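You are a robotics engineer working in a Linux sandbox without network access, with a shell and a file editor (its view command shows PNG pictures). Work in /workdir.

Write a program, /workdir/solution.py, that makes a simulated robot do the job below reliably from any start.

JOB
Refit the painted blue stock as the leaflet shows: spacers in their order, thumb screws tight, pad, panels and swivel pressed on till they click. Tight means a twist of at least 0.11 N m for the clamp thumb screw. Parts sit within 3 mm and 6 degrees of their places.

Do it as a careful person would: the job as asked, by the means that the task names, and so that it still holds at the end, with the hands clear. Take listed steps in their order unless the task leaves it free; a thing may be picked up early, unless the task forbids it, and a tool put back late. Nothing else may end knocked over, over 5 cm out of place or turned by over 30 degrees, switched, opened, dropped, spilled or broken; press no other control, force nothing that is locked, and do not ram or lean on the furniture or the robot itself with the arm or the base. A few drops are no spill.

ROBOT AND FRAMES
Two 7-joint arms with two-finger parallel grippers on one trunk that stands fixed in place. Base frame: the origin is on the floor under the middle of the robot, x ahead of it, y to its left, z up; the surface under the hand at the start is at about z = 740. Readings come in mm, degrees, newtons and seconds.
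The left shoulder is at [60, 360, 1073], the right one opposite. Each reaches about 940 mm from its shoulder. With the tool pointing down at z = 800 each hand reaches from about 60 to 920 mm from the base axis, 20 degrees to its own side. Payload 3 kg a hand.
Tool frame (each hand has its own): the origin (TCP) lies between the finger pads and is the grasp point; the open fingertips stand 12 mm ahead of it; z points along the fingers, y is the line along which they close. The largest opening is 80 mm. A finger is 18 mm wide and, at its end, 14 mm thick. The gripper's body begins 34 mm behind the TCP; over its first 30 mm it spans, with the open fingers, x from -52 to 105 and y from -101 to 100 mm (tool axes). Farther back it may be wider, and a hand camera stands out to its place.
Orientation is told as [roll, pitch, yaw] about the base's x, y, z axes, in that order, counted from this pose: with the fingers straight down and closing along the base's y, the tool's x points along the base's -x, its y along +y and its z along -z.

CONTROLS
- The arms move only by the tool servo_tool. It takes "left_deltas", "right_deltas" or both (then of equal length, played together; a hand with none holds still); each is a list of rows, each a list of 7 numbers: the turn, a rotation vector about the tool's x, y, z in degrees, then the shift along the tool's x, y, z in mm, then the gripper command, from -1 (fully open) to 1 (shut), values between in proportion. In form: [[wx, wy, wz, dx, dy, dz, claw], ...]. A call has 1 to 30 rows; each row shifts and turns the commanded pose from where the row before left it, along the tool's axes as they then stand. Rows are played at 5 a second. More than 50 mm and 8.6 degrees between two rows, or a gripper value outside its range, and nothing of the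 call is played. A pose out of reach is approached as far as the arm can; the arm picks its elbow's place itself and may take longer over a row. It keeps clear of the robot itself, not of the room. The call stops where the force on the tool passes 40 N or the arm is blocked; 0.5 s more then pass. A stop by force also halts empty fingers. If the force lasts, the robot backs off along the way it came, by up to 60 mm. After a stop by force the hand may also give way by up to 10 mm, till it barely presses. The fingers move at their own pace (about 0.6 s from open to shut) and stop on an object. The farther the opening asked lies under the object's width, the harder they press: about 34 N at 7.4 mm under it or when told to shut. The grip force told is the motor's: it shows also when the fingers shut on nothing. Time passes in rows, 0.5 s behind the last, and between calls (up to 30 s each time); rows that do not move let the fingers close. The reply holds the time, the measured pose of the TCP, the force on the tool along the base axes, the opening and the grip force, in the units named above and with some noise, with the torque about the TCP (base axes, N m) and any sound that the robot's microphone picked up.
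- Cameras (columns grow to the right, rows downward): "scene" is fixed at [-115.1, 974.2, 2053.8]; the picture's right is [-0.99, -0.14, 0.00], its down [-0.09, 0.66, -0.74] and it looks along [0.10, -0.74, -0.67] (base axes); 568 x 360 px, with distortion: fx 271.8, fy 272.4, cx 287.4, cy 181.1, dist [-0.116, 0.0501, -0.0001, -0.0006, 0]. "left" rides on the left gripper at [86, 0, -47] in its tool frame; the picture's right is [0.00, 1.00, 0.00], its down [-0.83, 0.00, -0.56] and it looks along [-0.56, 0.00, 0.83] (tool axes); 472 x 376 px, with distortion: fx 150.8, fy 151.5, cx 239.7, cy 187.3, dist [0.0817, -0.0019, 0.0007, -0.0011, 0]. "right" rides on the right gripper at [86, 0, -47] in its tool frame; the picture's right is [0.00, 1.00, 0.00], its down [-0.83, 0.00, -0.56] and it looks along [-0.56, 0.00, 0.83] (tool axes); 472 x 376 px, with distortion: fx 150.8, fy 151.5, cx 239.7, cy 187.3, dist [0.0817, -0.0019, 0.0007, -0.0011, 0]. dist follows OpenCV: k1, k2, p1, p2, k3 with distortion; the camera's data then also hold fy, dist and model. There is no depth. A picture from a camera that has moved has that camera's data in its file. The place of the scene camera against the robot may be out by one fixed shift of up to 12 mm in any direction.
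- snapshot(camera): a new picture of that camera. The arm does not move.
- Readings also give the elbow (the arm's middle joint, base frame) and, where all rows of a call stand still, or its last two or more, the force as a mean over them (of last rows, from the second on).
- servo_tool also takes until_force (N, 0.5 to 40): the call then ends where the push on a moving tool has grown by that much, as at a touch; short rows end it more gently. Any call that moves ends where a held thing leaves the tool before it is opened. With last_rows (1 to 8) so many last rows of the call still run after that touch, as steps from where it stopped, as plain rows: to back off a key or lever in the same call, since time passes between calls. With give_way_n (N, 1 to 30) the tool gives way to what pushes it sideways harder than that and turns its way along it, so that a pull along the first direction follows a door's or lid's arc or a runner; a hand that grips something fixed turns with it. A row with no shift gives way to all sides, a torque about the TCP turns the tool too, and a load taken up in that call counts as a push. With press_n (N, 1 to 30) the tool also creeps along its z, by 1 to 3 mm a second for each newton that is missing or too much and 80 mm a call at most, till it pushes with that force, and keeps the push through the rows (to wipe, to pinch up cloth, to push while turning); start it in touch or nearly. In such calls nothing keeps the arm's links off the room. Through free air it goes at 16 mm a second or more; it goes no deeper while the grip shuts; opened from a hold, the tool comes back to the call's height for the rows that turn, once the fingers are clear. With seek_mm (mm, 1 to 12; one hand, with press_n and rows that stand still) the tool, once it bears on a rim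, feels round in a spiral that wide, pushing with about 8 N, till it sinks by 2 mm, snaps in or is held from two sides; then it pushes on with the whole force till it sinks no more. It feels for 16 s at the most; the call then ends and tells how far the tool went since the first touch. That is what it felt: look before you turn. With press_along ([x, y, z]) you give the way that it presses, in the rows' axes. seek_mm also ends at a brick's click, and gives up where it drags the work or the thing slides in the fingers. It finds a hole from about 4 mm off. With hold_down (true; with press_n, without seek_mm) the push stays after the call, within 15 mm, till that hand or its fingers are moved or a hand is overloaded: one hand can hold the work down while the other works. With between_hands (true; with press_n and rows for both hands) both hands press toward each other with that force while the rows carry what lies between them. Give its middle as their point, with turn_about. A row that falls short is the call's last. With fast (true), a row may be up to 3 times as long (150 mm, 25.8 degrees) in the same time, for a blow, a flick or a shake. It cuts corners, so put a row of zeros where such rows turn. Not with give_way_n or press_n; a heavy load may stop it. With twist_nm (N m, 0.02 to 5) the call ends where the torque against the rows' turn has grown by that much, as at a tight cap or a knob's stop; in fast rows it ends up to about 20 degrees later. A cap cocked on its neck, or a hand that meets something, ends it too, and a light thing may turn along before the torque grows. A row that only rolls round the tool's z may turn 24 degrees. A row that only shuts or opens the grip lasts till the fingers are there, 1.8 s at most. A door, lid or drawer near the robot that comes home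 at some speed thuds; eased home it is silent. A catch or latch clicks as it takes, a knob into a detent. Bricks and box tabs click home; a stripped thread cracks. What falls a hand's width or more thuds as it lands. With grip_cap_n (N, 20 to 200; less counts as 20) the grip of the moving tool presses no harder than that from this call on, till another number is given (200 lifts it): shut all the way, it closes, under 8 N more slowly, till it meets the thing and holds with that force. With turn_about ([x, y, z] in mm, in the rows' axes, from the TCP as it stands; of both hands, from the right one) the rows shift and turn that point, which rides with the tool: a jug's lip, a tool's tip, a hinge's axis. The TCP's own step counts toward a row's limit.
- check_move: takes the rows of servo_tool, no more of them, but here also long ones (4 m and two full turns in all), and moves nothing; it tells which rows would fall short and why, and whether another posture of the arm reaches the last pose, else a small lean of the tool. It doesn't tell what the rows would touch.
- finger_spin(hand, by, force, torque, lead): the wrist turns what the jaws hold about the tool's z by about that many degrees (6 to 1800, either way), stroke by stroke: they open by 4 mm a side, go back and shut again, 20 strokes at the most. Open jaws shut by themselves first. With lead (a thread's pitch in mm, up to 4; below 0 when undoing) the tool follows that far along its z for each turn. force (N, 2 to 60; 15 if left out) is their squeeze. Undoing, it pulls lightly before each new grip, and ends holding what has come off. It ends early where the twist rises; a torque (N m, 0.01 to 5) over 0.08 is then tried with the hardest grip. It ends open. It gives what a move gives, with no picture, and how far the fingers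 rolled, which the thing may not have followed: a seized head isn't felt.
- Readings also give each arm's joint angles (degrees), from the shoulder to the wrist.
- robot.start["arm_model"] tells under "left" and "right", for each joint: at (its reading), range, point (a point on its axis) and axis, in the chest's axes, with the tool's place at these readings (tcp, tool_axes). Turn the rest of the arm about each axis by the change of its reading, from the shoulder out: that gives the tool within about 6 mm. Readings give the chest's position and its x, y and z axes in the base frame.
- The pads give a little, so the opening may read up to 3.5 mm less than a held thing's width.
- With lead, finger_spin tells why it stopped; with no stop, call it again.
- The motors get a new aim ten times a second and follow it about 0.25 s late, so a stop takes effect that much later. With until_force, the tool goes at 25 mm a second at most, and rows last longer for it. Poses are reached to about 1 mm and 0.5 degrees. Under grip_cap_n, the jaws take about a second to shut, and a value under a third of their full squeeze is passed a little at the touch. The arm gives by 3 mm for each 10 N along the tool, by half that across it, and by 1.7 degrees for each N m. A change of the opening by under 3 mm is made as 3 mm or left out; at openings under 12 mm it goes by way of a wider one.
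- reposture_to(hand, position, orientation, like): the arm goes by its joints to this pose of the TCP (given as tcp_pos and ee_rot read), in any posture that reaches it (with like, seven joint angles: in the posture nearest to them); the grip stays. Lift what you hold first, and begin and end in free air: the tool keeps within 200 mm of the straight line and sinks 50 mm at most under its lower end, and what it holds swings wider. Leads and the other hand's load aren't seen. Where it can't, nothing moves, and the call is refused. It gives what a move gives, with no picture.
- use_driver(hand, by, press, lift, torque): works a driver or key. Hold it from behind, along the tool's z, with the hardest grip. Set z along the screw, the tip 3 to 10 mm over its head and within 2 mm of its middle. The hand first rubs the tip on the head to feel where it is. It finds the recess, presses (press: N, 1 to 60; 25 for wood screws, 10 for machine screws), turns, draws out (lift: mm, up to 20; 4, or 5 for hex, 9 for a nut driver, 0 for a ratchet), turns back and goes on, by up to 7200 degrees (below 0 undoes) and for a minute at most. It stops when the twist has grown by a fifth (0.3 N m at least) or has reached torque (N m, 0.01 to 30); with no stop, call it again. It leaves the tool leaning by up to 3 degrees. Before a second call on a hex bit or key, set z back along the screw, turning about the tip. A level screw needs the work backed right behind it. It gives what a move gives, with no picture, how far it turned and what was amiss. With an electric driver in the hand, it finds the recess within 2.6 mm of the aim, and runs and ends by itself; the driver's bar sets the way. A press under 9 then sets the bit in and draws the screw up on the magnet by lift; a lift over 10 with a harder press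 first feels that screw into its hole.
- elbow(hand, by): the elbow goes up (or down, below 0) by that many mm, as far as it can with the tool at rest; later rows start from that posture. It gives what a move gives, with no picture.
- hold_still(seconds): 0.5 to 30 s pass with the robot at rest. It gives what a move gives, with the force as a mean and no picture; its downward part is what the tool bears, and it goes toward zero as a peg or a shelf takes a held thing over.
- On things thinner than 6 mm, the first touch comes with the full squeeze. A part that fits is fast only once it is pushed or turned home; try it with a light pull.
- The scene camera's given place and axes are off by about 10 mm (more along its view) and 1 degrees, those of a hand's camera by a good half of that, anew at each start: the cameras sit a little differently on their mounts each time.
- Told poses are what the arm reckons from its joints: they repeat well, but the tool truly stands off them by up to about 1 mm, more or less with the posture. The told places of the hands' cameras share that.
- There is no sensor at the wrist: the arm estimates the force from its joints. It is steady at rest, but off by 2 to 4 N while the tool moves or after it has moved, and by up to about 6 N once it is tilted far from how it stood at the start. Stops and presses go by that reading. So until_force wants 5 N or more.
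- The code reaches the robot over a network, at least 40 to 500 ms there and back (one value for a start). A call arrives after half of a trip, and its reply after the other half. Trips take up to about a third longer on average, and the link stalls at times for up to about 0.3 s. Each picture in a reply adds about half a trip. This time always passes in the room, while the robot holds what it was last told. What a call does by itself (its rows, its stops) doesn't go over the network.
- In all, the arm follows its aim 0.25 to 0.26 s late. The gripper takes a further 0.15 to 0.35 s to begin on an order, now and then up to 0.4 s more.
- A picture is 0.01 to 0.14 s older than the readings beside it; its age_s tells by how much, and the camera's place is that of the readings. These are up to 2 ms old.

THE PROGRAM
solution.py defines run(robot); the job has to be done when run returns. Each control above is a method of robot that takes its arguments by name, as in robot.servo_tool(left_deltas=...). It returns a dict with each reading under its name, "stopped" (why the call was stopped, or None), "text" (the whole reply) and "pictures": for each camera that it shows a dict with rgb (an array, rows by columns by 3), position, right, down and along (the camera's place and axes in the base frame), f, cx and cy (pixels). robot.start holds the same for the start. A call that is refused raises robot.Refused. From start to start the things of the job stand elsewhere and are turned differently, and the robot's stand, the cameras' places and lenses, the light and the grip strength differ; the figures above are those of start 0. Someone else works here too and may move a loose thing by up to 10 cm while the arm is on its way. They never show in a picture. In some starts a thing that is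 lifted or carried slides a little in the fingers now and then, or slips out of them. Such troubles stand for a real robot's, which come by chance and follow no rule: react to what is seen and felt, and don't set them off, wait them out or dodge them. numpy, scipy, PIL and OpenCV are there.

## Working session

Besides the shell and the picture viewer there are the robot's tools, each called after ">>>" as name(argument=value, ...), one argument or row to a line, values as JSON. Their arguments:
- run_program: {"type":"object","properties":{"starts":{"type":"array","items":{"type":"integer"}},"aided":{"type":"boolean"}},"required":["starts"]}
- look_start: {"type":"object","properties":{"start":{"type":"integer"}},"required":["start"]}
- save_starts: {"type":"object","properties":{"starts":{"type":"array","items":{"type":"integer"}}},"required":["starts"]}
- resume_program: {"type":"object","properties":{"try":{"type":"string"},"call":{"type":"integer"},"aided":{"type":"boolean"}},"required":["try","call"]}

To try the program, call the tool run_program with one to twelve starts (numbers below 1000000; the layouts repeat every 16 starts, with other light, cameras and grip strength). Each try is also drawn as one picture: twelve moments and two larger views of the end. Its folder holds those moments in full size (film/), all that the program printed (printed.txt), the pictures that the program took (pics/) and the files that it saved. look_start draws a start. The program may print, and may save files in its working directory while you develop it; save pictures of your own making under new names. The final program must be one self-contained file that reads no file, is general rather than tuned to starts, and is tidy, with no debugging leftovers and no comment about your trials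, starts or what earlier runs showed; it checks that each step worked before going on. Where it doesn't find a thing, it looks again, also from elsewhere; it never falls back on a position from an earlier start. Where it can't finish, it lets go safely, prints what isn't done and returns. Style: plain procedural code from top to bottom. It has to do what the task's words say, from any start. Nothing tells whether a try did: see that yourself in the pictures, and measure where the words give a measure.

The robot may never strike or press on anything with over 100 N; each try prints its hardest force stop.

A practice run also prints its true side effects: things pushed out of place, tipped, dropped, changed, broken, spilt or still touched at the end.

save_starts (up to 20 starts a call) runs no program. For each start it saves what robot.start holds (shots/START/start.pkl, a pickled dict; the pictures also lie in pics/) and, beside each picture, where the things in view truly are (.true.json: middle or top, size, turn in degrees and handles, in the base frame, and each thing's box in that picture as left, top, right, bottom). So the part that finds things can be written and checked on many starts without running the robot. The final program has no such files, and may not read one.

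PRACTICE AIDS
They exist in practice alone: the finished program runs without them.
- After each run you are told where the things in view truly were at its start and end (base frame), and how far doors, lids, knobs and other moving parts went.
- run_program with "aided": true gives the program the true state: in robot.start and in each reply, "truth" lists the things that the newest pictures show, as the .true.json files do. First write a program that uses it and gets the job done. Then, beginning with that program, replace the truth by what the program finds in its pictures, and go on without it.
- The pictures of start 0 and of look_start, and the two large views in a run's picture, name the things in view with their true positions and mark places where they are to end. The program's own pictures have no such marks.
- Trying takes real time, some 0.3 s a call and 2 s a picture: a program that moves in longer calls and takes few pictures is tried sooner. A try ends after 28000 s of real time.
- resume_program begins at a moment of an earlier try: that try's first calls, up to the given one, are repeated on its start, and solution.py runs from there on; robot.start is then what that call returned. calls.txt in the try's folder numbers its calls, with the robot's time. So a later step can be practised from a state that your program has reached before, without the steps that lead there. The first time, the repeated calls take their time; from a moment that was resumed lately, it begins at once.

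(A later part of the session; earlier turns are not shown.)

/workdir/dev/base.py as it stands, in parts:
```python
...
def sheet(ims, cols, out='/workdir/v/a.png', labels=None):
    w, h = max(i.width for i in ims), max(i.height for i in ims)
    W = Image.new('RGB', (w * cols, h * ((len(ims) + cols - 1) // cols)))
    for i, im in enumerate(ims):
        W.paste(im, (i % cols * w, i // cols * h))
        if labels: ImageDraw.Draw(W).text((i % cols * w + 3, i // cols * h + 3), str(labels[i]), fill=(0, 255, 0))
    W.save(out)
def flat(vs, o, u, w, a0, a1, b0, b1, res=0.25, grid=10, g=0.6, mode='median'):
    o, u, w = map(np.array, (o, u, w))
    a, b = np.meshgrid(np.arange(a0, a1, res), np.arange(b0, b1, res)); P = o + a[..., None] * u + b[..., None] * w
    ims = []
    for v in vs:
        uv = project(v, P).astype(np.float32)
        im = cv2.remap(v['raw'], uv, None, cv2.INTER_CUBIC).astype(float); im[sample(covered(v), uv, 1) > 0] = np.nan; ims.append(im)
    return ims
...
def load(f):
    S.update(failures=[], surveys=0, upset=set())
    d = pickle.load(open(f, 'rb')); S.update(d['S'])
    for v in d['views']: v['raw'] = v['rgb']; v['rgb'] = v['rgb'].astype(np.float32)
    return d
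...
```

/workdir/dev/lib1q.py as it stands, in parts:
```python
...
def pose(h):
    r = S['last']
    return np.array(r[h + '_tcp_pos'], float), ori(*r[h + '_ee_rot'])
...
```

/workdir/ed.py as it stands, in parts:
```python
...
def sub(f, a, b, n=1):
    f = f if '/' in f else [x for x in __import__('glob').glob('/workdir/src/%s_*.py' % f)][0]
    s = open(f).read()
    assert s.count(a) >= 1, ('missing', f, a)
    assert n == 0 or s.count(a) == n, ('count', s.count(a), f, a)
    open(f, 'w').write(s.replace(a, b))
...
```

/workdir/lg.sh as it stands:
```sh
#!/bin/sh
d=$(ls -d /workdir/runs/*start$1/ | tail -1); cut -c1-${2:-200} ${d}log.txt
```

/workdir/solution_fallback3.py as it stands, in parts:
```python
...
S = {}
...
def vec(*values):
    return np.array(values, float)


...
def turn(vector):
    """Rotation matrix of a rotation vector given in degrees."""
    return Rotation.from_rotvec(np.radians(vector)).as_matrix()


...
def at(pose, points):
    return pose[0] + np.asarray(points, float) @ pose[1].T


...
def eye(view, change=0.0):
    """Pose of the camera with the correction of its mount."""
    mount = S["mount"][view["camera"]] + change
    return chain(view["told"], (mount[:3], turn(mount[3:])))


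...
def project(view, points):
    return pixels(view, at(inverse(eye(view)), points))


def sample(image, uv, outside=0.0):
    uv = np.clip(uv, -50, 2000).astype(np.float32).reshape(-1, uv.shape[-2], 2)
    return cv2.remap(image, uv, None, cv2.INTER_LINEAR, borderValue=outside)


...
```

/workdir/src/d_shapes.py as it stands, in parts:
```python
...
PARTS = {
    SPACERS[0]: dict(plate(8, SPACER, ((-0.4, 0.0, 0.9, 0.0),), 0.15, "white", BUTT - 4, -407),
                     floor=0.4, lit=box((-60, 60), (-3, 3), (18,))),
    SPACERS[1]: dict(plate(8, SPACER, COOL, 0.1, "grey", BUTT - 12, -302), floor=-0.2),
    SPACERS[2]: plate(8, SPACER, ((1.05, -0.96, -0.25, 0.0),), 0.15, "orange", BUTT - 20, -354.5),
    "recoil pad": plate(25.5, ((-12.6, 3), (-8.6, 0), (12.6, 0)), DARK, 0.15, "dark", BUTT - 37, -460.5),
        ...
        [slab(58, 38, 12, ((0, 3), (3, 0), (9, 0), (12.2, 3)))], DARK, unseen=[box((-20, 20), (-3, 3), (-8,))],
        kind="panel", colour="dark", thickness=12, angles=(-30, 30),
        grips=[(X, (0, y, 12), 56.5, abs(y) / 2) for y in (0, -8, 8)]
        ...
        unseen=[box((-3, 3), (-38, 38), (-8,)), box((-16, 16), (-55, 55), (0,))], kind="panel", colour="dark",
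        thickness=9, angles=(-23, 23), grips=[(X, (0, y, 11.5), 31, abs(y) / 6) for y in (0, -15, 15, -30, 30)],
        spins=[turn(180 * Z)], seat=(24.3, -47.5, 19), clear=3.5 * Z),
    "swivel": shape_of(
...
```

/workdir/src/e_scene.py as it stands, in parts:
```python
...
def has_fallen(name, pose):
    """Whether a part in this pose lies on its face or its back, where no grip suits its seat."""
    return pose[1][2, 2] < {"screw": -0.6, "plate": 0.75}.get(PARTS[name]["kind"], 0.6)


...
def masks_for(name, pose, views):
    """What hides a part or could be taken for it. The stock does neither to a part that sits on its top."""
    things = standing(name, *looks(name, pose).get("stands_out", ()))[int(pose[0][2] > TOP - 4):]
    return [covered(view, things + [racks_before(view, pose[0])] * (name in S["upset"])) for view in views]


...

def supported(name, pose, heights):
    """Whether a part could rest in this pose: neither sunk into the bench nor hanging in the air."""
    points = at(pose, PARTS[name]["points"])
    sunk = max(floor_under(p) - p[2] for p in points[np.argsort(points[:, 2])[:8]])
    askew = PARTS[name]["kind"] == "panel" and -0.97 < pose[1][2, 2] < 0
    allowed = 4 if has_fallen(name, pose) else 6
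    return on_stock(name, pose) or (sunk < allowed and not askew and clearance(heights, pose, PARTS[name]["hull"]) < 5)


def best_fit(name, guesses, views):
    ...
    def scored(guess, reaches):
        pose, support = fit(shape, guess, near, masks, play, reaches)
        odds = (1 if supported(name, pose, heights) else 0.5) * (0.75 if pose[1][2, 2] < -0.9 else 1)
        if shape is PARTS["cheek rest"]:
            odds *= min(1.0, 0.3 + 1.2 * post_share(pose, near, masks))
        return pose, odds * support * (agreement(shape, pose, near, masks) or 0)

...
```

View /workdir/v/a.png

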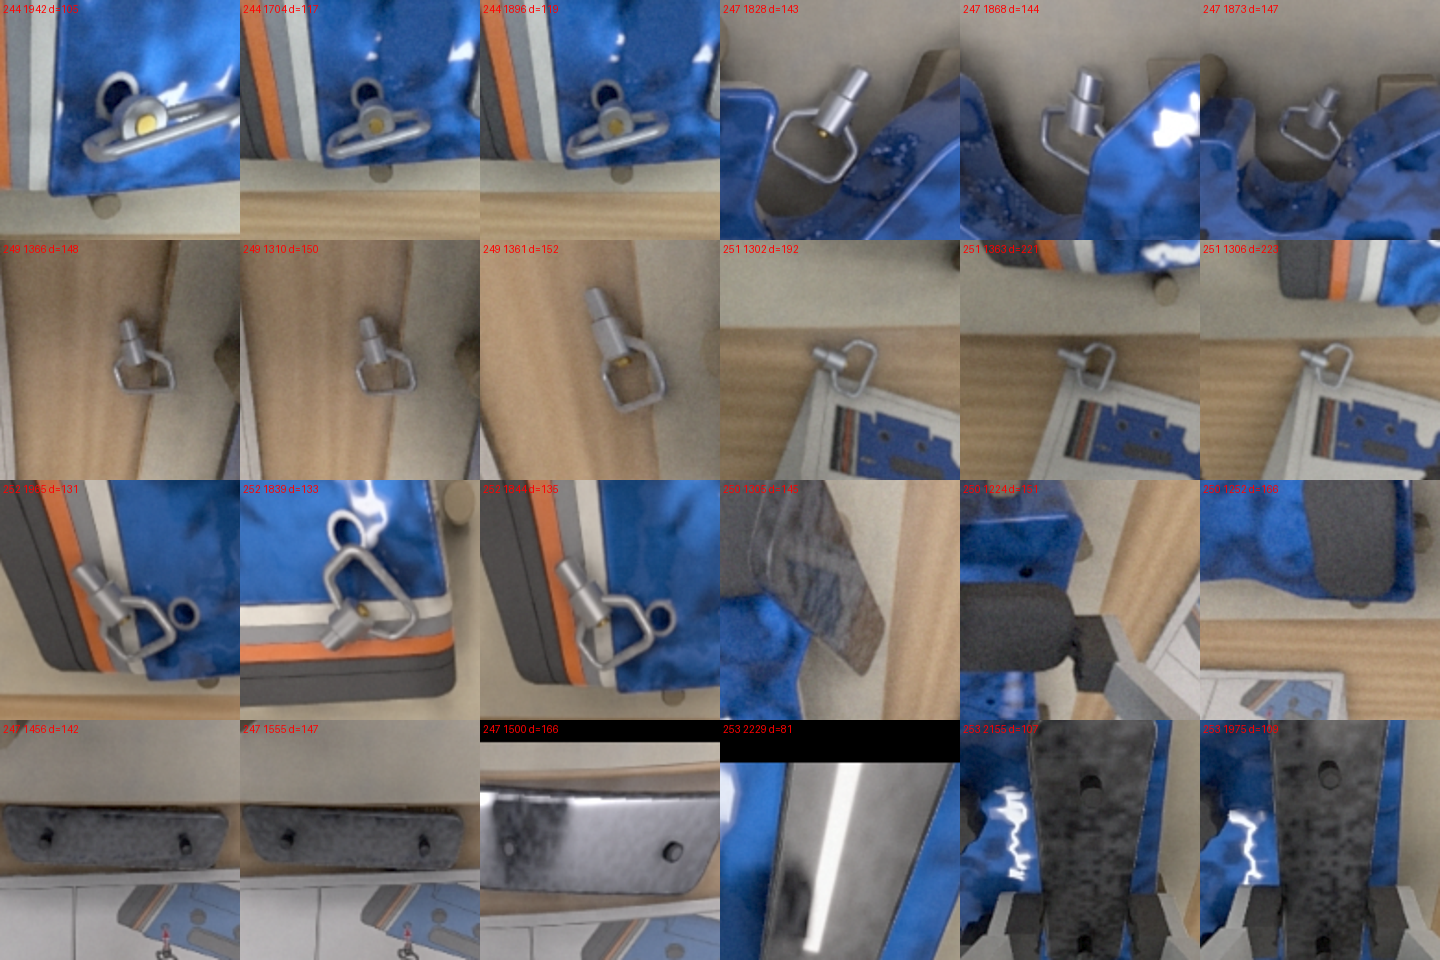

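```bash
cd /workdir && for s in 253 247; do echo "== $s"; ./lg.sh $s 175 | awk '/PART carbon/{p=1} /PART swivel/{p=0} p' | grep -v "score -\?0.[01]\|SHORT\|leaflet\|  stock\|survey\|PART\|recover \|shut on\|picked\|  press \|feel\|STOP" | uniq -f2 | cut -c12- | sed "s/<run_path>.Trouble: //; s/\['refit.*//; s/ pics.*//" | sed -n 3,34p | cut -c1-135; done; python3 - <<'EOF'
import glob, re, collections
C = collections.Counter(); runs = 0
for d in sorted(glob.glob('runs/0[789]*_start*')):
    fs = [f for f in glob.glob(d + '/*.txt') if 'calls' not in f and 'printed' not in f]
    if not fs: continue
    L = open(fs[0]).read().split('\n'); runs += sum(' home ' in l for l in L) / 10
    for i, l in enumerate(L):
        if 'TROUBLE' in l and 'slipped' in l and not any('INJECTED' in x for x in L[max(0, i - 4):i]):
            st = [x for x in re.findall(r"'(\w+)'", l) if x not in ('f', 'refit', 'bring', 'check_grip')]
            C[re.search(r'the (.*) has', l)[1].replace('first ', '').replace('second ', ''), '/'.join(st)] += 1
print(runs)
for k in sorted(C): print(C[k], k)
EOF
```

```text
== 253
  INJECTED SLIP carbon panel near [ 76.7 126.3 855.4]
TROUBLE the carbon panel has slipped 
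   far carbon panel score 0.59 at [ 71.1 186.5 762.6] yaw 60.7 tilt 1.4 | err [-1.6 -0.7  3.2] true yaw 151.0 tilt 0
   far carbon panel score 0.22 at [ 71.1 186.2 773.9] yaw -119.3 tilt 178.6 | err [-1.6 -0.9 13.3] true yaw 151.0 tilt 0
   fit carbon panel score 0.56 at [ 71.7 186.2 763.1] yaw 61.0 tilt 2.5 | err [-1.  -1.   3.7] true yaw 151.0 tilt 0
   fit carbon panel score 0.21 at [ 71.5 185.8 774.4] yaw -119.0 tilt 177.5 | err [-1.2 -1.4 13.8] true yaw 151.0 tilt 0
   fit carbon panel score 0.59 at [ 71.6 186.3 762.9] yaw 61.0 tilt 2.7 | err [-1.1 -0.9  3.5] true yaw 151.0 tilt 0
  carry carbon panel to [-140.  145.  760.] yaw 45
  pick left carbon panel cost 22.8 lean [10.2 28.5] yaw -26 at [  0.2 -31.   13.2] cant None
   inhand carbon panel shift [-0.4 -2.9  2.8] turn [ 3.2 -3.1 -1.6] w 31.0 at [-141.   147.7  809.3] yaw -41.4 tilt 3.0 | err [-0.6  0.
   fit carbon panel score 0.59 at [-141.3  143.9  763.3] yaw -44.5 tilt 1.5 | err [-1.9 -0.7  3.9] true yaw 45.0 tilt 0
  pick left carbon panel cost 4.5 lean [1.3 0.8] yaw -134 at [  0.  -15.   13.5] cant None
TROUBLE the carbon panel has slipped 
   fit carbon panel score 0.35 at [-131.9  109.1  752.8] yaw -45.8 tilt 2.2 | err [-0.4 -0.4 -6.6] true yaw 44.0 tilt 180
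   fit carbon panel score 0.52 at [-132.2  109.4  764.1] yaw 134.2 tilt 177.8 | err [-0.7 -0.2  3.5] true yaw 44.0 tilt 180
   fit carbon panel score 0.47 at [-132.3  109.3  765.8] yaw 134.1 tilt 178.8 | err [-0.8 -0.2  5.2] true yaw 44.0 tilt 180
   fit carbon panel score 0.63 at [-132.1  109.3  754.5] yaw -45.9 tilt 1.2 | err [-0.6 -0.2 -4.9] true yaw 44.0 tilt 180
   fit carbon panel score 0.47 at [-132.3  109.4  765.8] yaw 134.1 tilt 178.8 | err [-0.8 -0.2  5.2] true yaw 44.0 tilt 180
   fit carbon panel score 0.35 at [-132.6  109.3  753.7] yaw -45.9 tilt 2.6 | err [-1.2 -0.2 -5.7] true yaw 44.0 tilt 180
   fit carbon panel score 0.35 at [-132.6  109.3  753.7] yaw -45.9 tilt 2.5 | err [-1.2 -0.2 -5.7] true yaw 44.0 tilt 180
  pick left carbon panel cost 8.4 lean [ 3.2 -7.1] yaw -136 at [  0.  -15.5  15.5] cant None
   inhand carbon panel shift [-0.2 -0.8  0.7] turn [0.8 0.1 0. ] w 30.7 at [ 23.  -48.8 827.1] yaw -1.2 tilt 1.3 | err [-1.3 -1.1 -6.3]
   fit carbon panel score 0.72 at [ 24.  -48.2 806.4] yaw -0.6 tilt 1.9 | err [-1.3 -0.5 -5. ] true yaw 89.0 tilt 180
  NOT HOME carbon panel
   fit carbon panel score 0.72 at [ 27.  -49.7 806. ] yaw -0.6 tilt 0.7 | err [-1.3  0.  -5.4] true yaw 89.0 tilt 180
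  NOT HOME carbon panel
   fit carbon panel score 0.67 at [ 27.6 -50.2 806.2] yaw -0.4 tilt 0.7 | err [-1.7 -0.4 -5.2] true yaw 89.0 tilt 180
  NOT HOME carbon panel
   fit carbon panel score 0.66 at [ 29.1 -50.7 806. ] yaw -0.4 tilt 1.3 | err [-1.2 -0.9 -5.4] true yaw 89.0 tilt 180
  NOT HOME carbon panel
   fit carbon panel score 0.64 at [ 29.2 -50.9 806.5] yaw -0.8 tilt 2.8 | err [-1.1 -1.1 -4.9] true yaw 89.0 tilt 180
  pick left carbon panel cost 14.6 lean [ 0.3 -2.8] yaw -91 at [  0.  -15.   17.5] cant None
== 247
  INJECTED SLIP carbon panel near [ 31.5 -36.9 852.7]
TROUBLE the carbon panel has slipped 
   far carbon panel score 0.26 at [-254.3  -43.4  748.7] yaw 0.1 tilt 40.2 | err [-382.6 -124.1    1.2] true yaw -91.0 tilt 180
   far carbon panel score 0.71 at [125.4  80.6 746.6] yaw 3.0 tilt 6.1 | err [-3.5  0.3 -0.8] true yaw -91.0 tilt 180
   far carbon panel score 0.21 at [-254.   -35.7  750. ] yaw -179.5 tilt 177.1 | err [-382.7 -116.4    1.4] true yaw -91.0 tilt 180
   far carbon panel score 0.56 at [127.5  80.5 752.7] yaw -179.7 tilt 178.7 | err [-1.4  0.2  4.1] true yaw -91.0 tilt 180
   fit carbon panel score 0.49 at [126.2  80.9 744.9] yaw 1.2 tilt 4.6 | err [-2.6  0.5 -2.5] true yaw -91.0 tilt 180
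   fit carbon panel score 0.45 at [126.1  81.4 747.4] yaw 0.2 tilt 7.4 | err [-2.7  1.1  0. ] true yaw -91.0 tilt 180
   fit carbon panel score 0.46 at [126.3  81.3 745.6] yaw 0.9 tilt 6.4 | err [-2.6  1.  -1.8] true yaw -91.0 tilt 180
TROUBLE the carbon panel cannot be gripped for its seat 
   fit carbon panel score 0.46 at [126.1  81.  745.8] yaw 1.1 tilt 5.9 | err [-2.8  0.7 -1.6] true yaw -91.0 tilt 180
   fit carbon panel score 0.45 at [126.3  81.4 747.7] yaw 0.1 tilt 7.1 | err [-2.5  1.   0.3] true yaw -91.0 tilt 180
   fit carbon panel score 0.48 at [126.1  81.3 746. ] yaw 1.0 tilt 6.0 | err [-2.8  0.9 -1.4] true yaw -91.0 tilt 180
TROUBLE the carbon panel cannot be gripped for its seat 
   fit carbon panel score 0.46 at [126.2  81.2 745.9] yaw 1.0 tilt 6.4 | err [-2.7  0.8 -1.5] true yaw -91.0 tilt 180
   fit carbon panel score 0.47 at [126.3  81.5 747.9] yaw 0.1 tilt 7.3 | err [-2.5  1.2  0.4] true yaw -91.0 tilt 180
   fit carbon panel score 0.44 at [126.1  81.5 747.7] yaw -0.2 tilt 6.5 | err [-2.7  1.1  0.3] true yaw -91.0 tilt 180
  nudge carbon panel from [121.7   9.4 769.6] (array([-12.,   7.,   0.]), 0.06494470493675537) by [-0. 40.  0.]
   fit carbon panel score 0.20 at [125.7 105.1 749.5] yaw 0.5 tilt 6.1 | err [-3.2  6.8  2.1] true yaw -91.0 tilt 180
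  nudge carbon panel from [120.9  32.9 771.8] (array([-12.,  11.,   0.]), 14.064944704936748) by [-0. 40.  0.]
   fit carbon panel score 0.44 at [125.9 100.1 751.5] yaw 1.2 tilt 11.5 | err [-2.9  1.8  4.1] true yaw -91.0 tilt 180
  nudge carbon panel from [122.3  25.5 765.1] (array([ 0.,  7., -0.]), 0.06494470493675508) by [-0. 30.  0.]
   fit carbon panel score 0.25 at [125.7 113.2 749.4] yaw 0.2 tilt 6.5 | err [-3.2  5.9  2. ] true yaw -91.0 tilt 180
  nudge carbon panel from [126.2  37.4 767. ] (array([ 0.,  7., -0.]), 14.064944704936748) by [-0. 40.  0.]
   fit carbon panel score 0.27 at [125.8 135.3 749.9] yaw -0.0 tilt 7.5 | err [-2.2  6.   2.5] true yaw -92.0 tilt 180
TROUBLE the carbon panel cannot be gripped for its seat 
   fit carbon panel score 0.35 at [125.5 130.  751.9] yaw -0.3 tilt 11.1 | err [-2.5  0.6  4.5] true yaw -92.0 tilt 180
   fit carbon panel score 0.33 at [125.4 130.3 753.4] yaw -0.4 tilt 12.2 | err [-2.6  0.8  6. ] true yaw -92.0 tilt 180
  nudge carbon panel from [120.8  49.2 776.2] (array([-12.,  11.,   0.]), 0.06494470493675504) by [ -0.1 130.    0. ]
TROUBLE the carbon panel is not where it was 
   far carbon panel score 0.58 at [125.8 129.4 744.5] yaw 1.7 tilt 6.9 | err [-2.   0.1 -2.9] true yaw -92.0 tilt 180
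   far carbon panel score 0.41 at [127.8 128.6 754.9] yaw -178.6 tilt 174.7 | err [-0.1 -0.7  6.3] true yaw -92.0 tilt 180
78.80000000000003
6 ('carbon panel', 'drop_in/travel')
2 ('carbon panel', 'fetch/pick')
3 ('cheek rest', 'clear_zones/set_aside/rearrange/carry/touch_down/travel')
1 ('cheek rest', 'fetch/rearrange/carry/touch_down/travel')
1 ('cheek rest', 'slide_in/level/touch_down/travel')
1 ('grey spacer', 'slide_in/level/touch_down')
1 ('grey spacer', 'slide_in/level/touch_down/travel')
1 ('orange spacer', 'slide_in/level/touch_down')
1 ('orange spacer', 'slide_in/level/touch_down/travel')
1 ('recoil pad', 'bring_pad/fetch/pick')
1 ('recoil pad', 'recover/rearrange/carry/touch_down')
1 ('rubber panel', 'drop_in/travel')
1 ('swivel', 'drop_in/look_in_hand')
1 ('swivel', 'drop_in/look_in_hand/look_in_hand')
1 ('swivel', 'drop_in/travel')
1 ('white spacer', 'recover/rearrange/carry/pick')
1 ('white spacer', 'slide_in/hop')
1 ('white spacer', 'slide_in/level/touch_down/travel')
```

```bash
cd /workdir && cat > dev/u10.py <<'EOF'
exec(open('dev/base.py').read())
import random
out = []
fs = sorted(glob.glob('runs/0[6-9]*_start*/fit*.pkl'))
for f in fs:
    d = pickle.load(open(f, 'rb'))
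    if 'panel' not in d['name']: continue
    t = [x for x in d['truth'] or [] if d['name'].split()[0] in x['name']]
    if not t: continue
    t = t[0]; pose = d['result'][0]; P = PARTS[d['name']]['points']; c = at(pose, (P.min(0) + P.max(0)) / 2)
    if np.linalg.norm((c - t['centre'])[:2]) < 6 and d['result'][1] > 0.2: out.append((f, d['name'], t['tilt'], t['centre'][2], (c - t['centre'])[2], pose[1][2, 2]))
pickle.dump(out, open('dev/panels.pkl', 'wb'))
for n in ('carbon panel', 'rubber panel'):
    up = [e[4] for e in out if e[1] == n and e[2] < 60 and e[5] > 0 and e[3] < 790]
    print(n, 'upright', len(up), np.percentile(up, [0, 2, 10, 50, 90, 100]), 'flipped', sum(e[1] == n and e[2] > 120 for e in out), set(e[0][5:17] for e in out if e[1] == n and e[2] > 120))
EOF
python3 dev/u10.py; grep -l "carbon panel has slipped" runs/0[789]*/printed.txt | cut -c6-17 | tr '\n' ' '
```

```text
carbon panel upright 122 [-2.28 -1.6  -0.78  0.52  1.57  3.89] flipped 21 {'067_start47/', '094_start247', '094_start253', '094_start248', '069_start48/', '069_start50/'}
rubber panel upright 108 [-1.41 -0.87 -0.34  0.27  0.85  2.39] flipped 3 {'077_start53/', '094_start246', '076_start53/'}
076_start56/ 076_start59/ 076_start60/ 077_start53/ 078_start61/ 084_start87/ 088_start204 089_start209 093_start235 094_start244 094_start245 094_start246 094_start247 094_start248 094_start250 094_start252 094_start253 094_start254 
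```

```bash
cd /workdir && cat > dev/u11.py <<'EOF'
exec(open('dev/base.py').read())
LUG = {'carbon panel': (0, 35), 'rubber panel': (17, 0)}
ims = []; rows = {}
for f, name, tilt, z, ez, up in pickle.load(open('dev/panels.pkl', 'rb')):
    if z > 790 and tilt < 90: continue
    d = load(f); pose = d['result'][0]
    p = at(pose, vec(0, 0, 6.3)); R = pose[1] if pose[1][2, 2] > 0 else pose[1] @ turn(180 * Y)
    if tilt > 120 or len(ims) % 2:
        v = d['views'][0]
        a = flat([v], p + 3 * R[:, 2], R[:, 1] if name[0] == 'c' else R[:, 0], R[:, 0] if name[0] == 'c' else R[:, 1], -58, 58, -20, 20, 0.5)[0]
        im = Image.fromarray((255 * (np.nan_to_num(a).clip(0, 255) / 255.) ** 0.6).astype(np.uint8)); ImageDraw.Draw(im).text((2, 2), '%s %d' % (f[5:17], tilt), fill=(255, 0, 0)); ims.append(im)
sheet(ims[:48], 6)
EOF
python3 dev/u11.py
```

```text
(no output)
```

View /workdir/v/a.png

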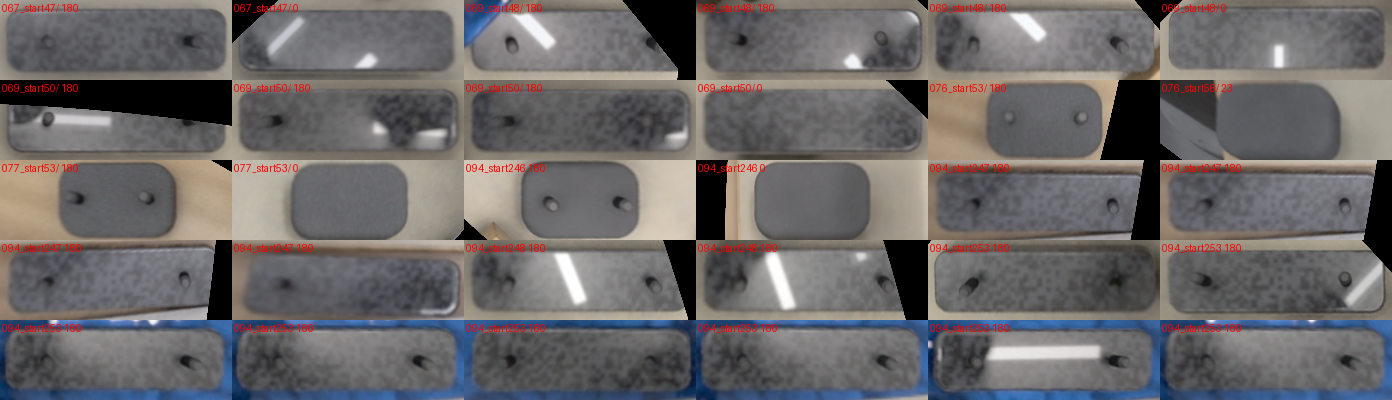

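```bash
cd /workdir && cat > dev/u12.py <<'EOF'
exec(open('dev/base.py').read())
LUG = {'carbon panel': vec(0, 35, 0), 'rubber panel': vec(17, 0, 0)}
ROUND = np.array([turn(a * Z) @ X for a in range(0, 360, 30)])
def lugs(name, pose, views, masks):
    found = []
    for (view, hidden), side in itertools.product(zip(views, masks), (1, -1)):
        middle = at(pose, side * LUG[name] + 6.3 * Z) + 5 * Z
        uv = project(view, middle + np.array([ROUND * r for r in (1.5, 3.5, 9)]) @ pose[1].T)
        if not sample(hidden, uv, 1).any():
            b = sample(view["rgb"], uv).mean(2)
            found.append((1 - np.percentile(b[:2], 15) / np.percentile(b[2], 25), 1 - np.percentile(b[:2], 10) / np.median(b[2])))
    return found
R = {}
for f, name, tilt, z, ez, up in pickle.load(open('dev/panels.pkl', 'rb')):
    d = load(f); pose = d['result'][0]; S.setdefault('done', set())
    near = sorted(d['views'], key=lambda v: np.linalg.norm(eye(v)[0] - pose[0]))[:3]
    a = np.array(lugs(name, pose, near, masks_for(name, pose, near)))
    if len(a): R.setdefault((name, tilt > 120, len(d['views']) > 4), []).append([np.median(a[:, 0]), a[:, 0].mean(), np.median(a[:, 1]), np.clip(a[:, 0], 0, .4).mean()])
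for k in sorted(R):
    print(k, len(R[k]), *[np.percentile(R[k], q, axis=0) for q in ((0, 10, 50) if k[1] else (50, 95, 100))])
EOF
python3 dev/u12.py
```

```text
('carbon panel', False, False) 221 [0.01 0.01 0.1  0.04] [0.07 0.06 0.15 0.08] [0.12 0.1  0.2  0.12]
('carbon panel', True, False) 21 [0.26 0.27 0.33 0.26] [0.54 0.54 0.69 0.36] [0.73 0.64 0.79 0.38]
('rubber panel', False, False) 211 [-0.   -0.    0.03  0.01] [0.02 0.02 0.05 0.02] [0.03 0.03 0.07 0.03]
('rubber panel', True, False) 3 [0.68 0.57 0.73 0.36] [0.68 0.59 0.73 0.36] [0.69 0.69 0.74 0.4 ]
```

```bash
cd /workdir && python3 - <<'EOF'
exec(open('ed.py').read())
sub('d', '''kind="panel", colour="dark", thickness=12, angles=(-30, 30),''', '''kind="panel", colour="dark", thickness=12, lug=17 * X, angles=(-30, 30),''')
sub('d', '''        thickness=9, angles=(-23, 23), grips=[(X, (0, y, 11.5), 31, abs(y) / 6) for y in (0, -15, 15, -30, 30)],
        spins=[turn(180 * Z)], seat''', '''        grips=[(X, (0, y, 11.5), 31, abs(y) / 6) for y in (0, -15, 15, -30, 30)], thickness=9, lug=35 * Y,
        angles=(-23, 23), spins=[turn(180 * Z)], seat''')
sub('e', '''def supported(name, pose, heights):''', '''def lugs_show(shape, pose, views, masks):
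    """Whether a panel's lugs show as dark spots on its upper face."""
    rings = np.array([[turn(angle * Z) @ X * radius for angle in range(0, 360, 30)] for radius in (1.5, 3.5, 9)])
    found = []
    for (view, hidden), side in itertools.product(zip(views, masks), (1, -1)):
        uv = project(view, at(pose, side * shape["lug"] + 6.3 * Z + rings) + 5 * Z)
        if not sample(hidden, uv, 1).any():
            brightness = sample(view["rgb"], uv).mean(2) + 1
            found.append(np.percentile(brightness[:2], 15) / np.percentile(brightness[2], 25))
    return bool(found) and np.median(found) < 0.8


def supported(name, pose, heights):''')
sub('e', '''        odds = (1 if supported(name, pose, heights) else 0.5) * (0.75 if pose[1][2, 2] < -0.9 else 1)
        if shape is PARTS["cheek rest"]:
''', '''        odds = 1 if supported(name, pose, heights) else 0.5
        if shape["kind"] == "panel":
            odds *= 1 if lugs_show(shape, pose, near, masks) == has_fallen(name, pose) else 0.4
        elif pose[1][2, 2] < -0.9:
            odds *= 0.75
        elif shape is PARTS["cheek rest"]:
''')
EOF
awk 'length>120' src/*; sed -n 1,14p src/f_plan.py; sed -n 219,300p src/f_plan.py; sed -n 361,526p src/f_plan.py
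```

```text
# ---------------------------------------------------------------- keeping clear

CELL = 2.0
LOOSE_TOP = 791.0
WRIST_RANGE = (-195.0, 100.0)
ELBOW_UP = [-20.0, -17.0, 0.0, 149.0, 0.0, 48.0, -20.0]
REACH, STEEPEST, UPPER_ARM, FOREARM = 808.0, 54.0, 326.6, 392.8
MEETING = vec(500, 0, 960)
BUTT_ZONE = box((-200, 125), (-268, -160), (BOARD,))
COMB_ZONE = box((-240, -40), (-150, 0), (BOARD,))


# ---------------------------------------------------------------- choosing grips

def hand_for(name):
    """The hand that reaches both the part and its seat the more easily."""
    if PARTS[name]["kind"] == "plate":
        return "right"
    places = [(S["poses"][name][0] + 20 * Z, DOWN), (seat(name)[0] + 20 * Z, DOWN)]
    return min(HANDS, key=lambda hand: max(np.linalg.norm(from_shoulder(hand, place)) for place in places)
               - 60 * (hand == ("right" if name == "cheek rest" else "left")))


def twins(name, pose):
    """The poses in which a symmetric part looks the same."""
    return [pose] + [(pose[0], pose[1] @ spin) for spin in PARTS[name]["spins"]]


def grasps(name):
    """Ways to hold a part: the tool's pose in its axes, the hand's points, a cost, and whether it suits the seat.

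    Jaws that meet a screw's faces at a slant would squeeze it out unless they close on the level, hence their slope.
    """
    shape = PARTS[name]
    if "grasps" not in shape:
        shape["grasps"] = []
        screw = shape["kind"] == "screw"
        cants = (0, -7, 7, -14, 14) if shape["kind"] == "panel" else (0,)
        angles = np.arange(-180, 180, 7.5) if screw else np.arange(-45, 46, 7.5)
        spares = (19, 12) if shape["kind"] in ("plate", "cheek") else (14, 8)
        for (across, centre, width, cost), spare in itertools.product(shape["grips"], spares):
            points, by_faces = hand_points(width + spare, width), across[2] > 0.5
            down, backs = (np.cross(across, Y), (19.5,)) if by_faces else (-Z, (-2, 0, 2, 4, 6))
            for side, angle, cant, back in itertools.product((1, -1), angles, cants, backs):
                y = side * across
                z = turn(-angle * y) @ down
                R = np.c_[np.cross(y, z), y, z] @ turn(cant * X)
                pose = (centre - back * R[:, 2], R)
                shallow = back + width / 2 * math.sin(math.radians(abs(cant)))
                risk = 0 if screw else abs(angle) / 6 + 3 * max(0, shallow - 4)
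                if (screw or shallow <= 6) and at(inverse(pose), shape["points"])[:, 2].min() > -31:
                    shape["grasps"].append(dict(
                        pose=pose, width=width, jaws=width + spare, points=points,
                        slope=0.2 if by_faces and across[2] < 1 else 0.5,
                        cost=cost + abs(back) + abs(cant) / 2 + risk + 1.5 * (spares[0] - spare),
                        final=shape["angles"][0] <= angle <= shape["angles"][1] and abs(cant) < 10 and not by_faces))
    return shape["grasps"]


def rescue_grasps(name):
    """Ways to take up a part that has fallen over."""
    found, shape = [], FALLEN[name]
    for rank, side, spare in itertools.product(range(len(shape["grips"])), (1, -1), (14, 8)):
        across, down, centre, width = shape["grips"][rank]
        y, points = side * across, hand_points(width + spare, width)
        for angle, cant, back in itertools.product(range(-45, 46, 15), shape.get("cants", (0,)), (0, 2, 4)):
            z = turn(-angle * y) @ down
            pose = (centre - back * z, np.c_[np.cross(y, z), y, z] @ turn(cant * X))
            if at(inverse(pose), PARTS[name]["points"])[:, 2].min() > -31:
                found.append(dict(pose=pose, width=width, jaws=width + spare, points=points, style=(rank, side, angle),
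                                  cost=rank / 4 + abs(angle) / 10 + abs(cant) / 3 + back + 1.5 * (14 - spare)))
    return found


def ranked(maps, hand, pose, choices):
    """The grasps that can be taken on a part in this pose, as (cost, grasp), the cheapest first."""
    costs = []
    for grasp in choices:
        tool_pose = chain(pose, grasp["pose"])
        if abs(tool_pose[1][2, 1]) < grasp.get("slope", 0.5) and tool_pose[1][2, 2] < -0.5:
            costs.append((grasp["cost"] + awkwardness(maps, hand, tool_pose, grasp["points"]), grasp))
    return sorted((entry for entry in costs if entry[0] < math.inf), key=lambda entry: entry[0])


def deliveries(maps, hand, name, grip_pose, points):
    """For a part held thus, the tool poses that put it into its seat, as (cost, pose), the cheapest first."""
    costs = []
    for p, R in twins(name, seat(name)):
        tool_pose = chain((p, R), grip_pose)
        letting_go = tool_pose[0] + S["stock"][1] @ PARTS[name]["clear"], tool_pose[1]
        costs.append((awkwardness(maps, hand, letting_go, points), tool_pose))
    return sorted((entry for entry in costs if entry[0] < math.inf), key=lambda entry: entry[0])




def swept(grasp):
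    """Points of a hand on its way to a grasp, in the part's axes, and the room that each of them needs."""
    points = np.vstack([grasp["points"] - back * Z for back in (0, 10, 25)])
    return at(grasp["pose"], points), np.tile(np.where(grasp["points"][:, 2] > -30, 1.8, 7.0), 3)


def meeting(poses):
    """For two tool poses in a part's axes: the cost of the part's best pose in the air for both arms, and that pose."""
    left, right = (poses[hand][1][:, 2] for hand in HANDS)
    spread = math.degrees(math.acos(np.clip(left @ right, -1, 1)))
    best = (math.inf, None)
    for swing in (0, 30, -30) if 80 < spread < 151 else ():
        across, up = unit(right - left), -unit(left + right)
        place = MEETING, turn(swing * Z) @ np.array([np.cross(across, up), across, up])
        tools = {hand: chain(place, poses[hand]) for hand in HANDS}
        wrists = [abs(wrist_angle(hand, pose, unwrapped_yaw(hand, pose)) + 15) for hand, pose in tools.items()]
        cost = spread / 15 + abs(swing) / 15 + sum(wrists) / 40
        if max(wrists) < 110 and cost < best[0]:
            best = cost, place
    return best


def offers(giver, name, wanted):
    """Those wanted grasps that the other hand can take while the giver holds up a fallen part, with what that needs."""
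    styles, pairs, found = set(), [], []
    for cost, given in ranked(margin_maps(name), giver, S["poses"][name], rescue_grasps(name)):
        if given["style"] not in styles:
            styles.add(given["style"])
            points, room = swept(given)
            tree = cKDTree(points)
            for grasp in wanted:
                more, place = meeting({giver: given["pose"], other(giver): grasp["pose"]})
                if place:
                    offer = dict(grasp, cost=cost + more + grasp["cost"], given=given, meeting=place)
                    pairs.append((tree, room, offer))
    for tree, room, grasp in sorted(pairs, key=lambda pair: pair[2]["cost"]):
        points, needed = swept(grasp)
        gaps, nearest = tree.query(points, distance_upper_bound=15)
        if (gaps > needed + room[nearest % len(room)]).all():
            found.append(grasp)
        if len(found) >= 100:
            break
    return found


def rescue(giver, name):
    """An offer that both arms can do, and where the other hand then puts the part; None if there is none.

    The swivel, which stands up only in a hole, goes straight to its seat.
    """
    taker, pose = other(giver), S["poses"][name]
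    if name == "swivel":
        found = offers(giver, name, final_grasps(margin_maps(name), taker, name))[:12]
        plans = [(grasp, chain(grasp["delivery"], inverse(grasp["pose"]))) for grasp in found]
    else:
        wanted = sorted(grasps(name), key=lambda grasp: grasp["cost"])[:250]
        plans = parkings(taker, name, offers(giver, name, wanted), 0.0)
    for grasp, place in plans:
        if (reachable(giver, [chain(where, grasp["given"]["pose"]) for where in (pose, grasp["meeting"])])
                and reachable(taker, [chain(where, grasp["pose"]) for where in (grasp["meeting"], place)])):
            return grasp, place
    return None


def on_its_lugs(name, pose):
    """The pose that a panel which has tipped onto a long edge has once it is level again; else the pose itself."""
    p, R = pose
    foot = p - 8 * R[:, 2]
    tipped = name == "carbon panel" and abs(R[2, 0]) > 0.25 and foot[2] < floor_under(foot) + 3
    return (vec(foot[0], foot[1], floor_under(foot) + 8), turn(heading(R[:, 0]) * Z)) if tipped else pose


def cramped(maps, name, pose):
    return clearance(maps[2][0], pose, PARTS[name]["points"]) < -3


def cheapest_stroke(hand, plans):
    """Of (cost, tool pose, shift, the part's pose afterwards), the cheapest that the arm can do, without its cost."""
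    for _, pose, by, after in sorted((plan for plan in plans if plan[0] < math.inf), key=lambda plan: plan[0])[:12]:
        if reachable(hand, [pose, (pose[0] + by, pose[1])]):
            return pose, by, after
    return None


def levelling_stroke(hand, name):
    """A slanting stroke of the shut fingertips that presses a tipped panel's raised edge down."""
    maps, normal = margin_maps(name), S["poses"][name][1][:, 2]
    level = on_its_lugs(name, S["poses"][name])
    if normal @ level[1][:, 2] > 0.99 or cramped(maps, name, level) or not ranked(maps, hand, level, grasps(name)):
        return None
    uphill = -unit(normal * vec(1, 1, 0))
    end, by = level[0] + 6 * uphill + 20.2 * Z, 18 * uphill - 10 * Z
    turns = [upright(heading(uphill) + yaw) for yaw in range(0, 360, 90)]
    plans = [(awkwardness(maps, hand, (end, R), hand_points(0)), (end - by, R), by, level) for R in turns]
    return cheapest_stroke(hand, plans)


def free_run(heights, name, way):
    """The lengths, in steps of 10 mm, by which a part can slide along a way without running into anything.

    What the map shows within the part's own outline cannot be in its way.
    """
    (p, R), hull, lengths, outline = S["poses"][name], PARTS[name]["hull"], [], np.zeros_like(heights)
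    allowed = np.maximum(*under(heights, (p, R), hull)) + 1
    enter(outline, on_bench(at((p, R), hull)))
    heights = np.where(widened(outline, 2) > 0, TABLE, heights)
    for length in range(10, 260, 10):
        x, y, _ = on_bench(p + length * way)
        if (under(heights, (p + length * way, R), hull)[0] > allowed).any() or min(x - TABLE_FRONT, y - TABLE_END) < 40:
            break
        lengths.append(length)
    return lengths


def pushing_stroke(hand, name, last_resort=False):
    """A level stroke of the shut fingertips that pushes a part to where the fingers can get at it, or further still.

    As a last resort, a place where they only just fit will do, or a part of the way there.
    """
    def prospect(by):
        after = on_its_lugs(name, (p + by, R))
        onward = ranked(maps if last_resort else maps[:2], hand, after, choices)
        trouble = 20 * cramped(maps, name, after) + 8 * (abs(from_the_edge(after[0])) < 20)
        return onward[0][0] / 4 + trouble if onward else math.inf

    (p, R), maps, plans = S["poses"][name], margin_maps(name), []
    choices = rescue_grasps(name) if has_fallen(name, (p, R)) else grasps(name)[::3]
    edge = heading(R[:, np.abs(R[2, :2]).argmin()])
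    lenient = cv2.erode(maps[-1][0], np.ones((3, 3), np.uint8))
    for angle in range(0, 360, 15):
        way = S["bench"][1] @ turn(angle * Z) @ X
        lengths = free_run(lenient, name, way)
        enough = next((length for length in lengths[:2] + lengths[2::3] if prospect(length * way) < math.inf), None)
        if enough is None:
            continue
        oblique = abs(math.sin(math.radians(2 * (heading(way) - edge)))) * (name not in SCREWS)
        lengths = [length for length in lengths if length <= enough + 30 and (last_resort or length > enough - 30)]
        costs = {length: min(prospect(length * way), 40 if last_resort else math.inf) + 35 * oblique + enough / 15
                 - (length - enough) / 5 for length in lengths}
        for cost, pose, run in pushers(maps, hand, at((p, R), PARTS[name]["pieces"][0]), way, max(costs) + 10):
            more, length = min(((costs[length], length) for length in costs if length < run), default=(math.inf, 0))
            plans.append((cost + more, pose, (length + 10) * way, (p + length * way, R)))
    return cheapest_stroke(hand, plans)


def pushers(maps, hand, body, way, most):
    """Tool poses with the shut fingertips low behind a body, as (cost, pose, how far they can go along a way)."""
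    points, middle, found = hand_points(0), body.mean(0), []
    along = (body - middle) @ way
    behind, rear = middle + (along.min() - 5) * way, body[along < along.min() + 2]
    highest = min(max(middle[2], rear[:, 2].mean() - 3), body[:, 2].max() - 4)
    for yaw, skew, roll, pitch in itertools.product(range(0, 360, 90), (0, 14, -14), (0, 12, -12), (0, 7, 11, -7, -16)):
        R = upright(heading(way) + yaw + skew, roll, pitch)
        tips = points[points[:, 2] > 14.5 - np.ptp(body[:, 2])] @ R.T
        for aside in (0, 6, -6):
            p = behind + aside * np.cross(way, Z) - (tips @ way).max() * way - 10 * R[:, 2]
            p[2] = highest - tips[:, 2].min()
            rooms = (clearance(maps[-1][0], (p + length * way, R), points) - 1.5 for length in range(0, most + 1, 10))
            rooms = list(itertools.takewhile(lambda room: room > 0, rooms))
            if len(rooms) > 2:
                low, run = p - min(rooms) * Z, 10 * (len(rooms) - 1)
                cost = max(awkwardness(maps, hand, (low + share * run * way, R), points) for share in (0, 0.5, 1))
                found.append((cost + abs(aside) / 2 + abs(skew) / 3, (low, R), run))
    return found
```

```bash
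cd /workdir && ls src && wc -l src/* | tail -1 && cat mkall.sh && cat dev/u8.py && grep -n "lugs_show" src/*
```

```text
a_head.py
b_motion.py
c_vision.py
d_shapes.py
e_scene.py
f_plan.py
g_look.py
h_handle.py
i_seat.py
j_run.py
  2227 total
#!/bin/sh
cd /workdir; cat src/[a-j]_*.py "$@" > solution.py; python3 -m pyflakes solution.py 2>/dev/null | head; python3 -c "import ast;ast.parse(open('solution.py').read())"
exec(open('dev/base.py').read())
ims = []
for f in sys.argv[1:]:
    d = load('runs/%s.pkl' % f); S['upset'].add('swivel'); t0 = time.time()
    res = []
    for fallen, top in ((1, 1), (0, 1), (1, 0), (0, 0)):
        for g in candidates('swivel', d['views'], fallen, top):
            pose, sc = best_fit('swivel', g, d['views']); res.append((sc, fallen, top, pose))
    res.sort(key=lambda e: -e[0])
    print(f, len(d['views']), [(round(e[0], 2), e[1], e[2], on_bench(e[3][0]).round().tolist()) for e in res[:3]], '%.0fs' % (time.time() - t0))
    pose = res[0][3]
    v = min(d['views'], key=lambda v: np.linalg.norm(eye(v)[0] - pose[0]))
    ims.append(overlay(v, [(looks('swivel', pose), pose)], 4, (320, 300)))
sheet(ims, 4)
src/e_scene.py:236:def lugs_show(shape, pose, views, masks):
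src/e_scene.py:266:            odds *= 1 if lugs_show(shape, pose, near, masks) == has_fallen(name, pose) else 0.4
```

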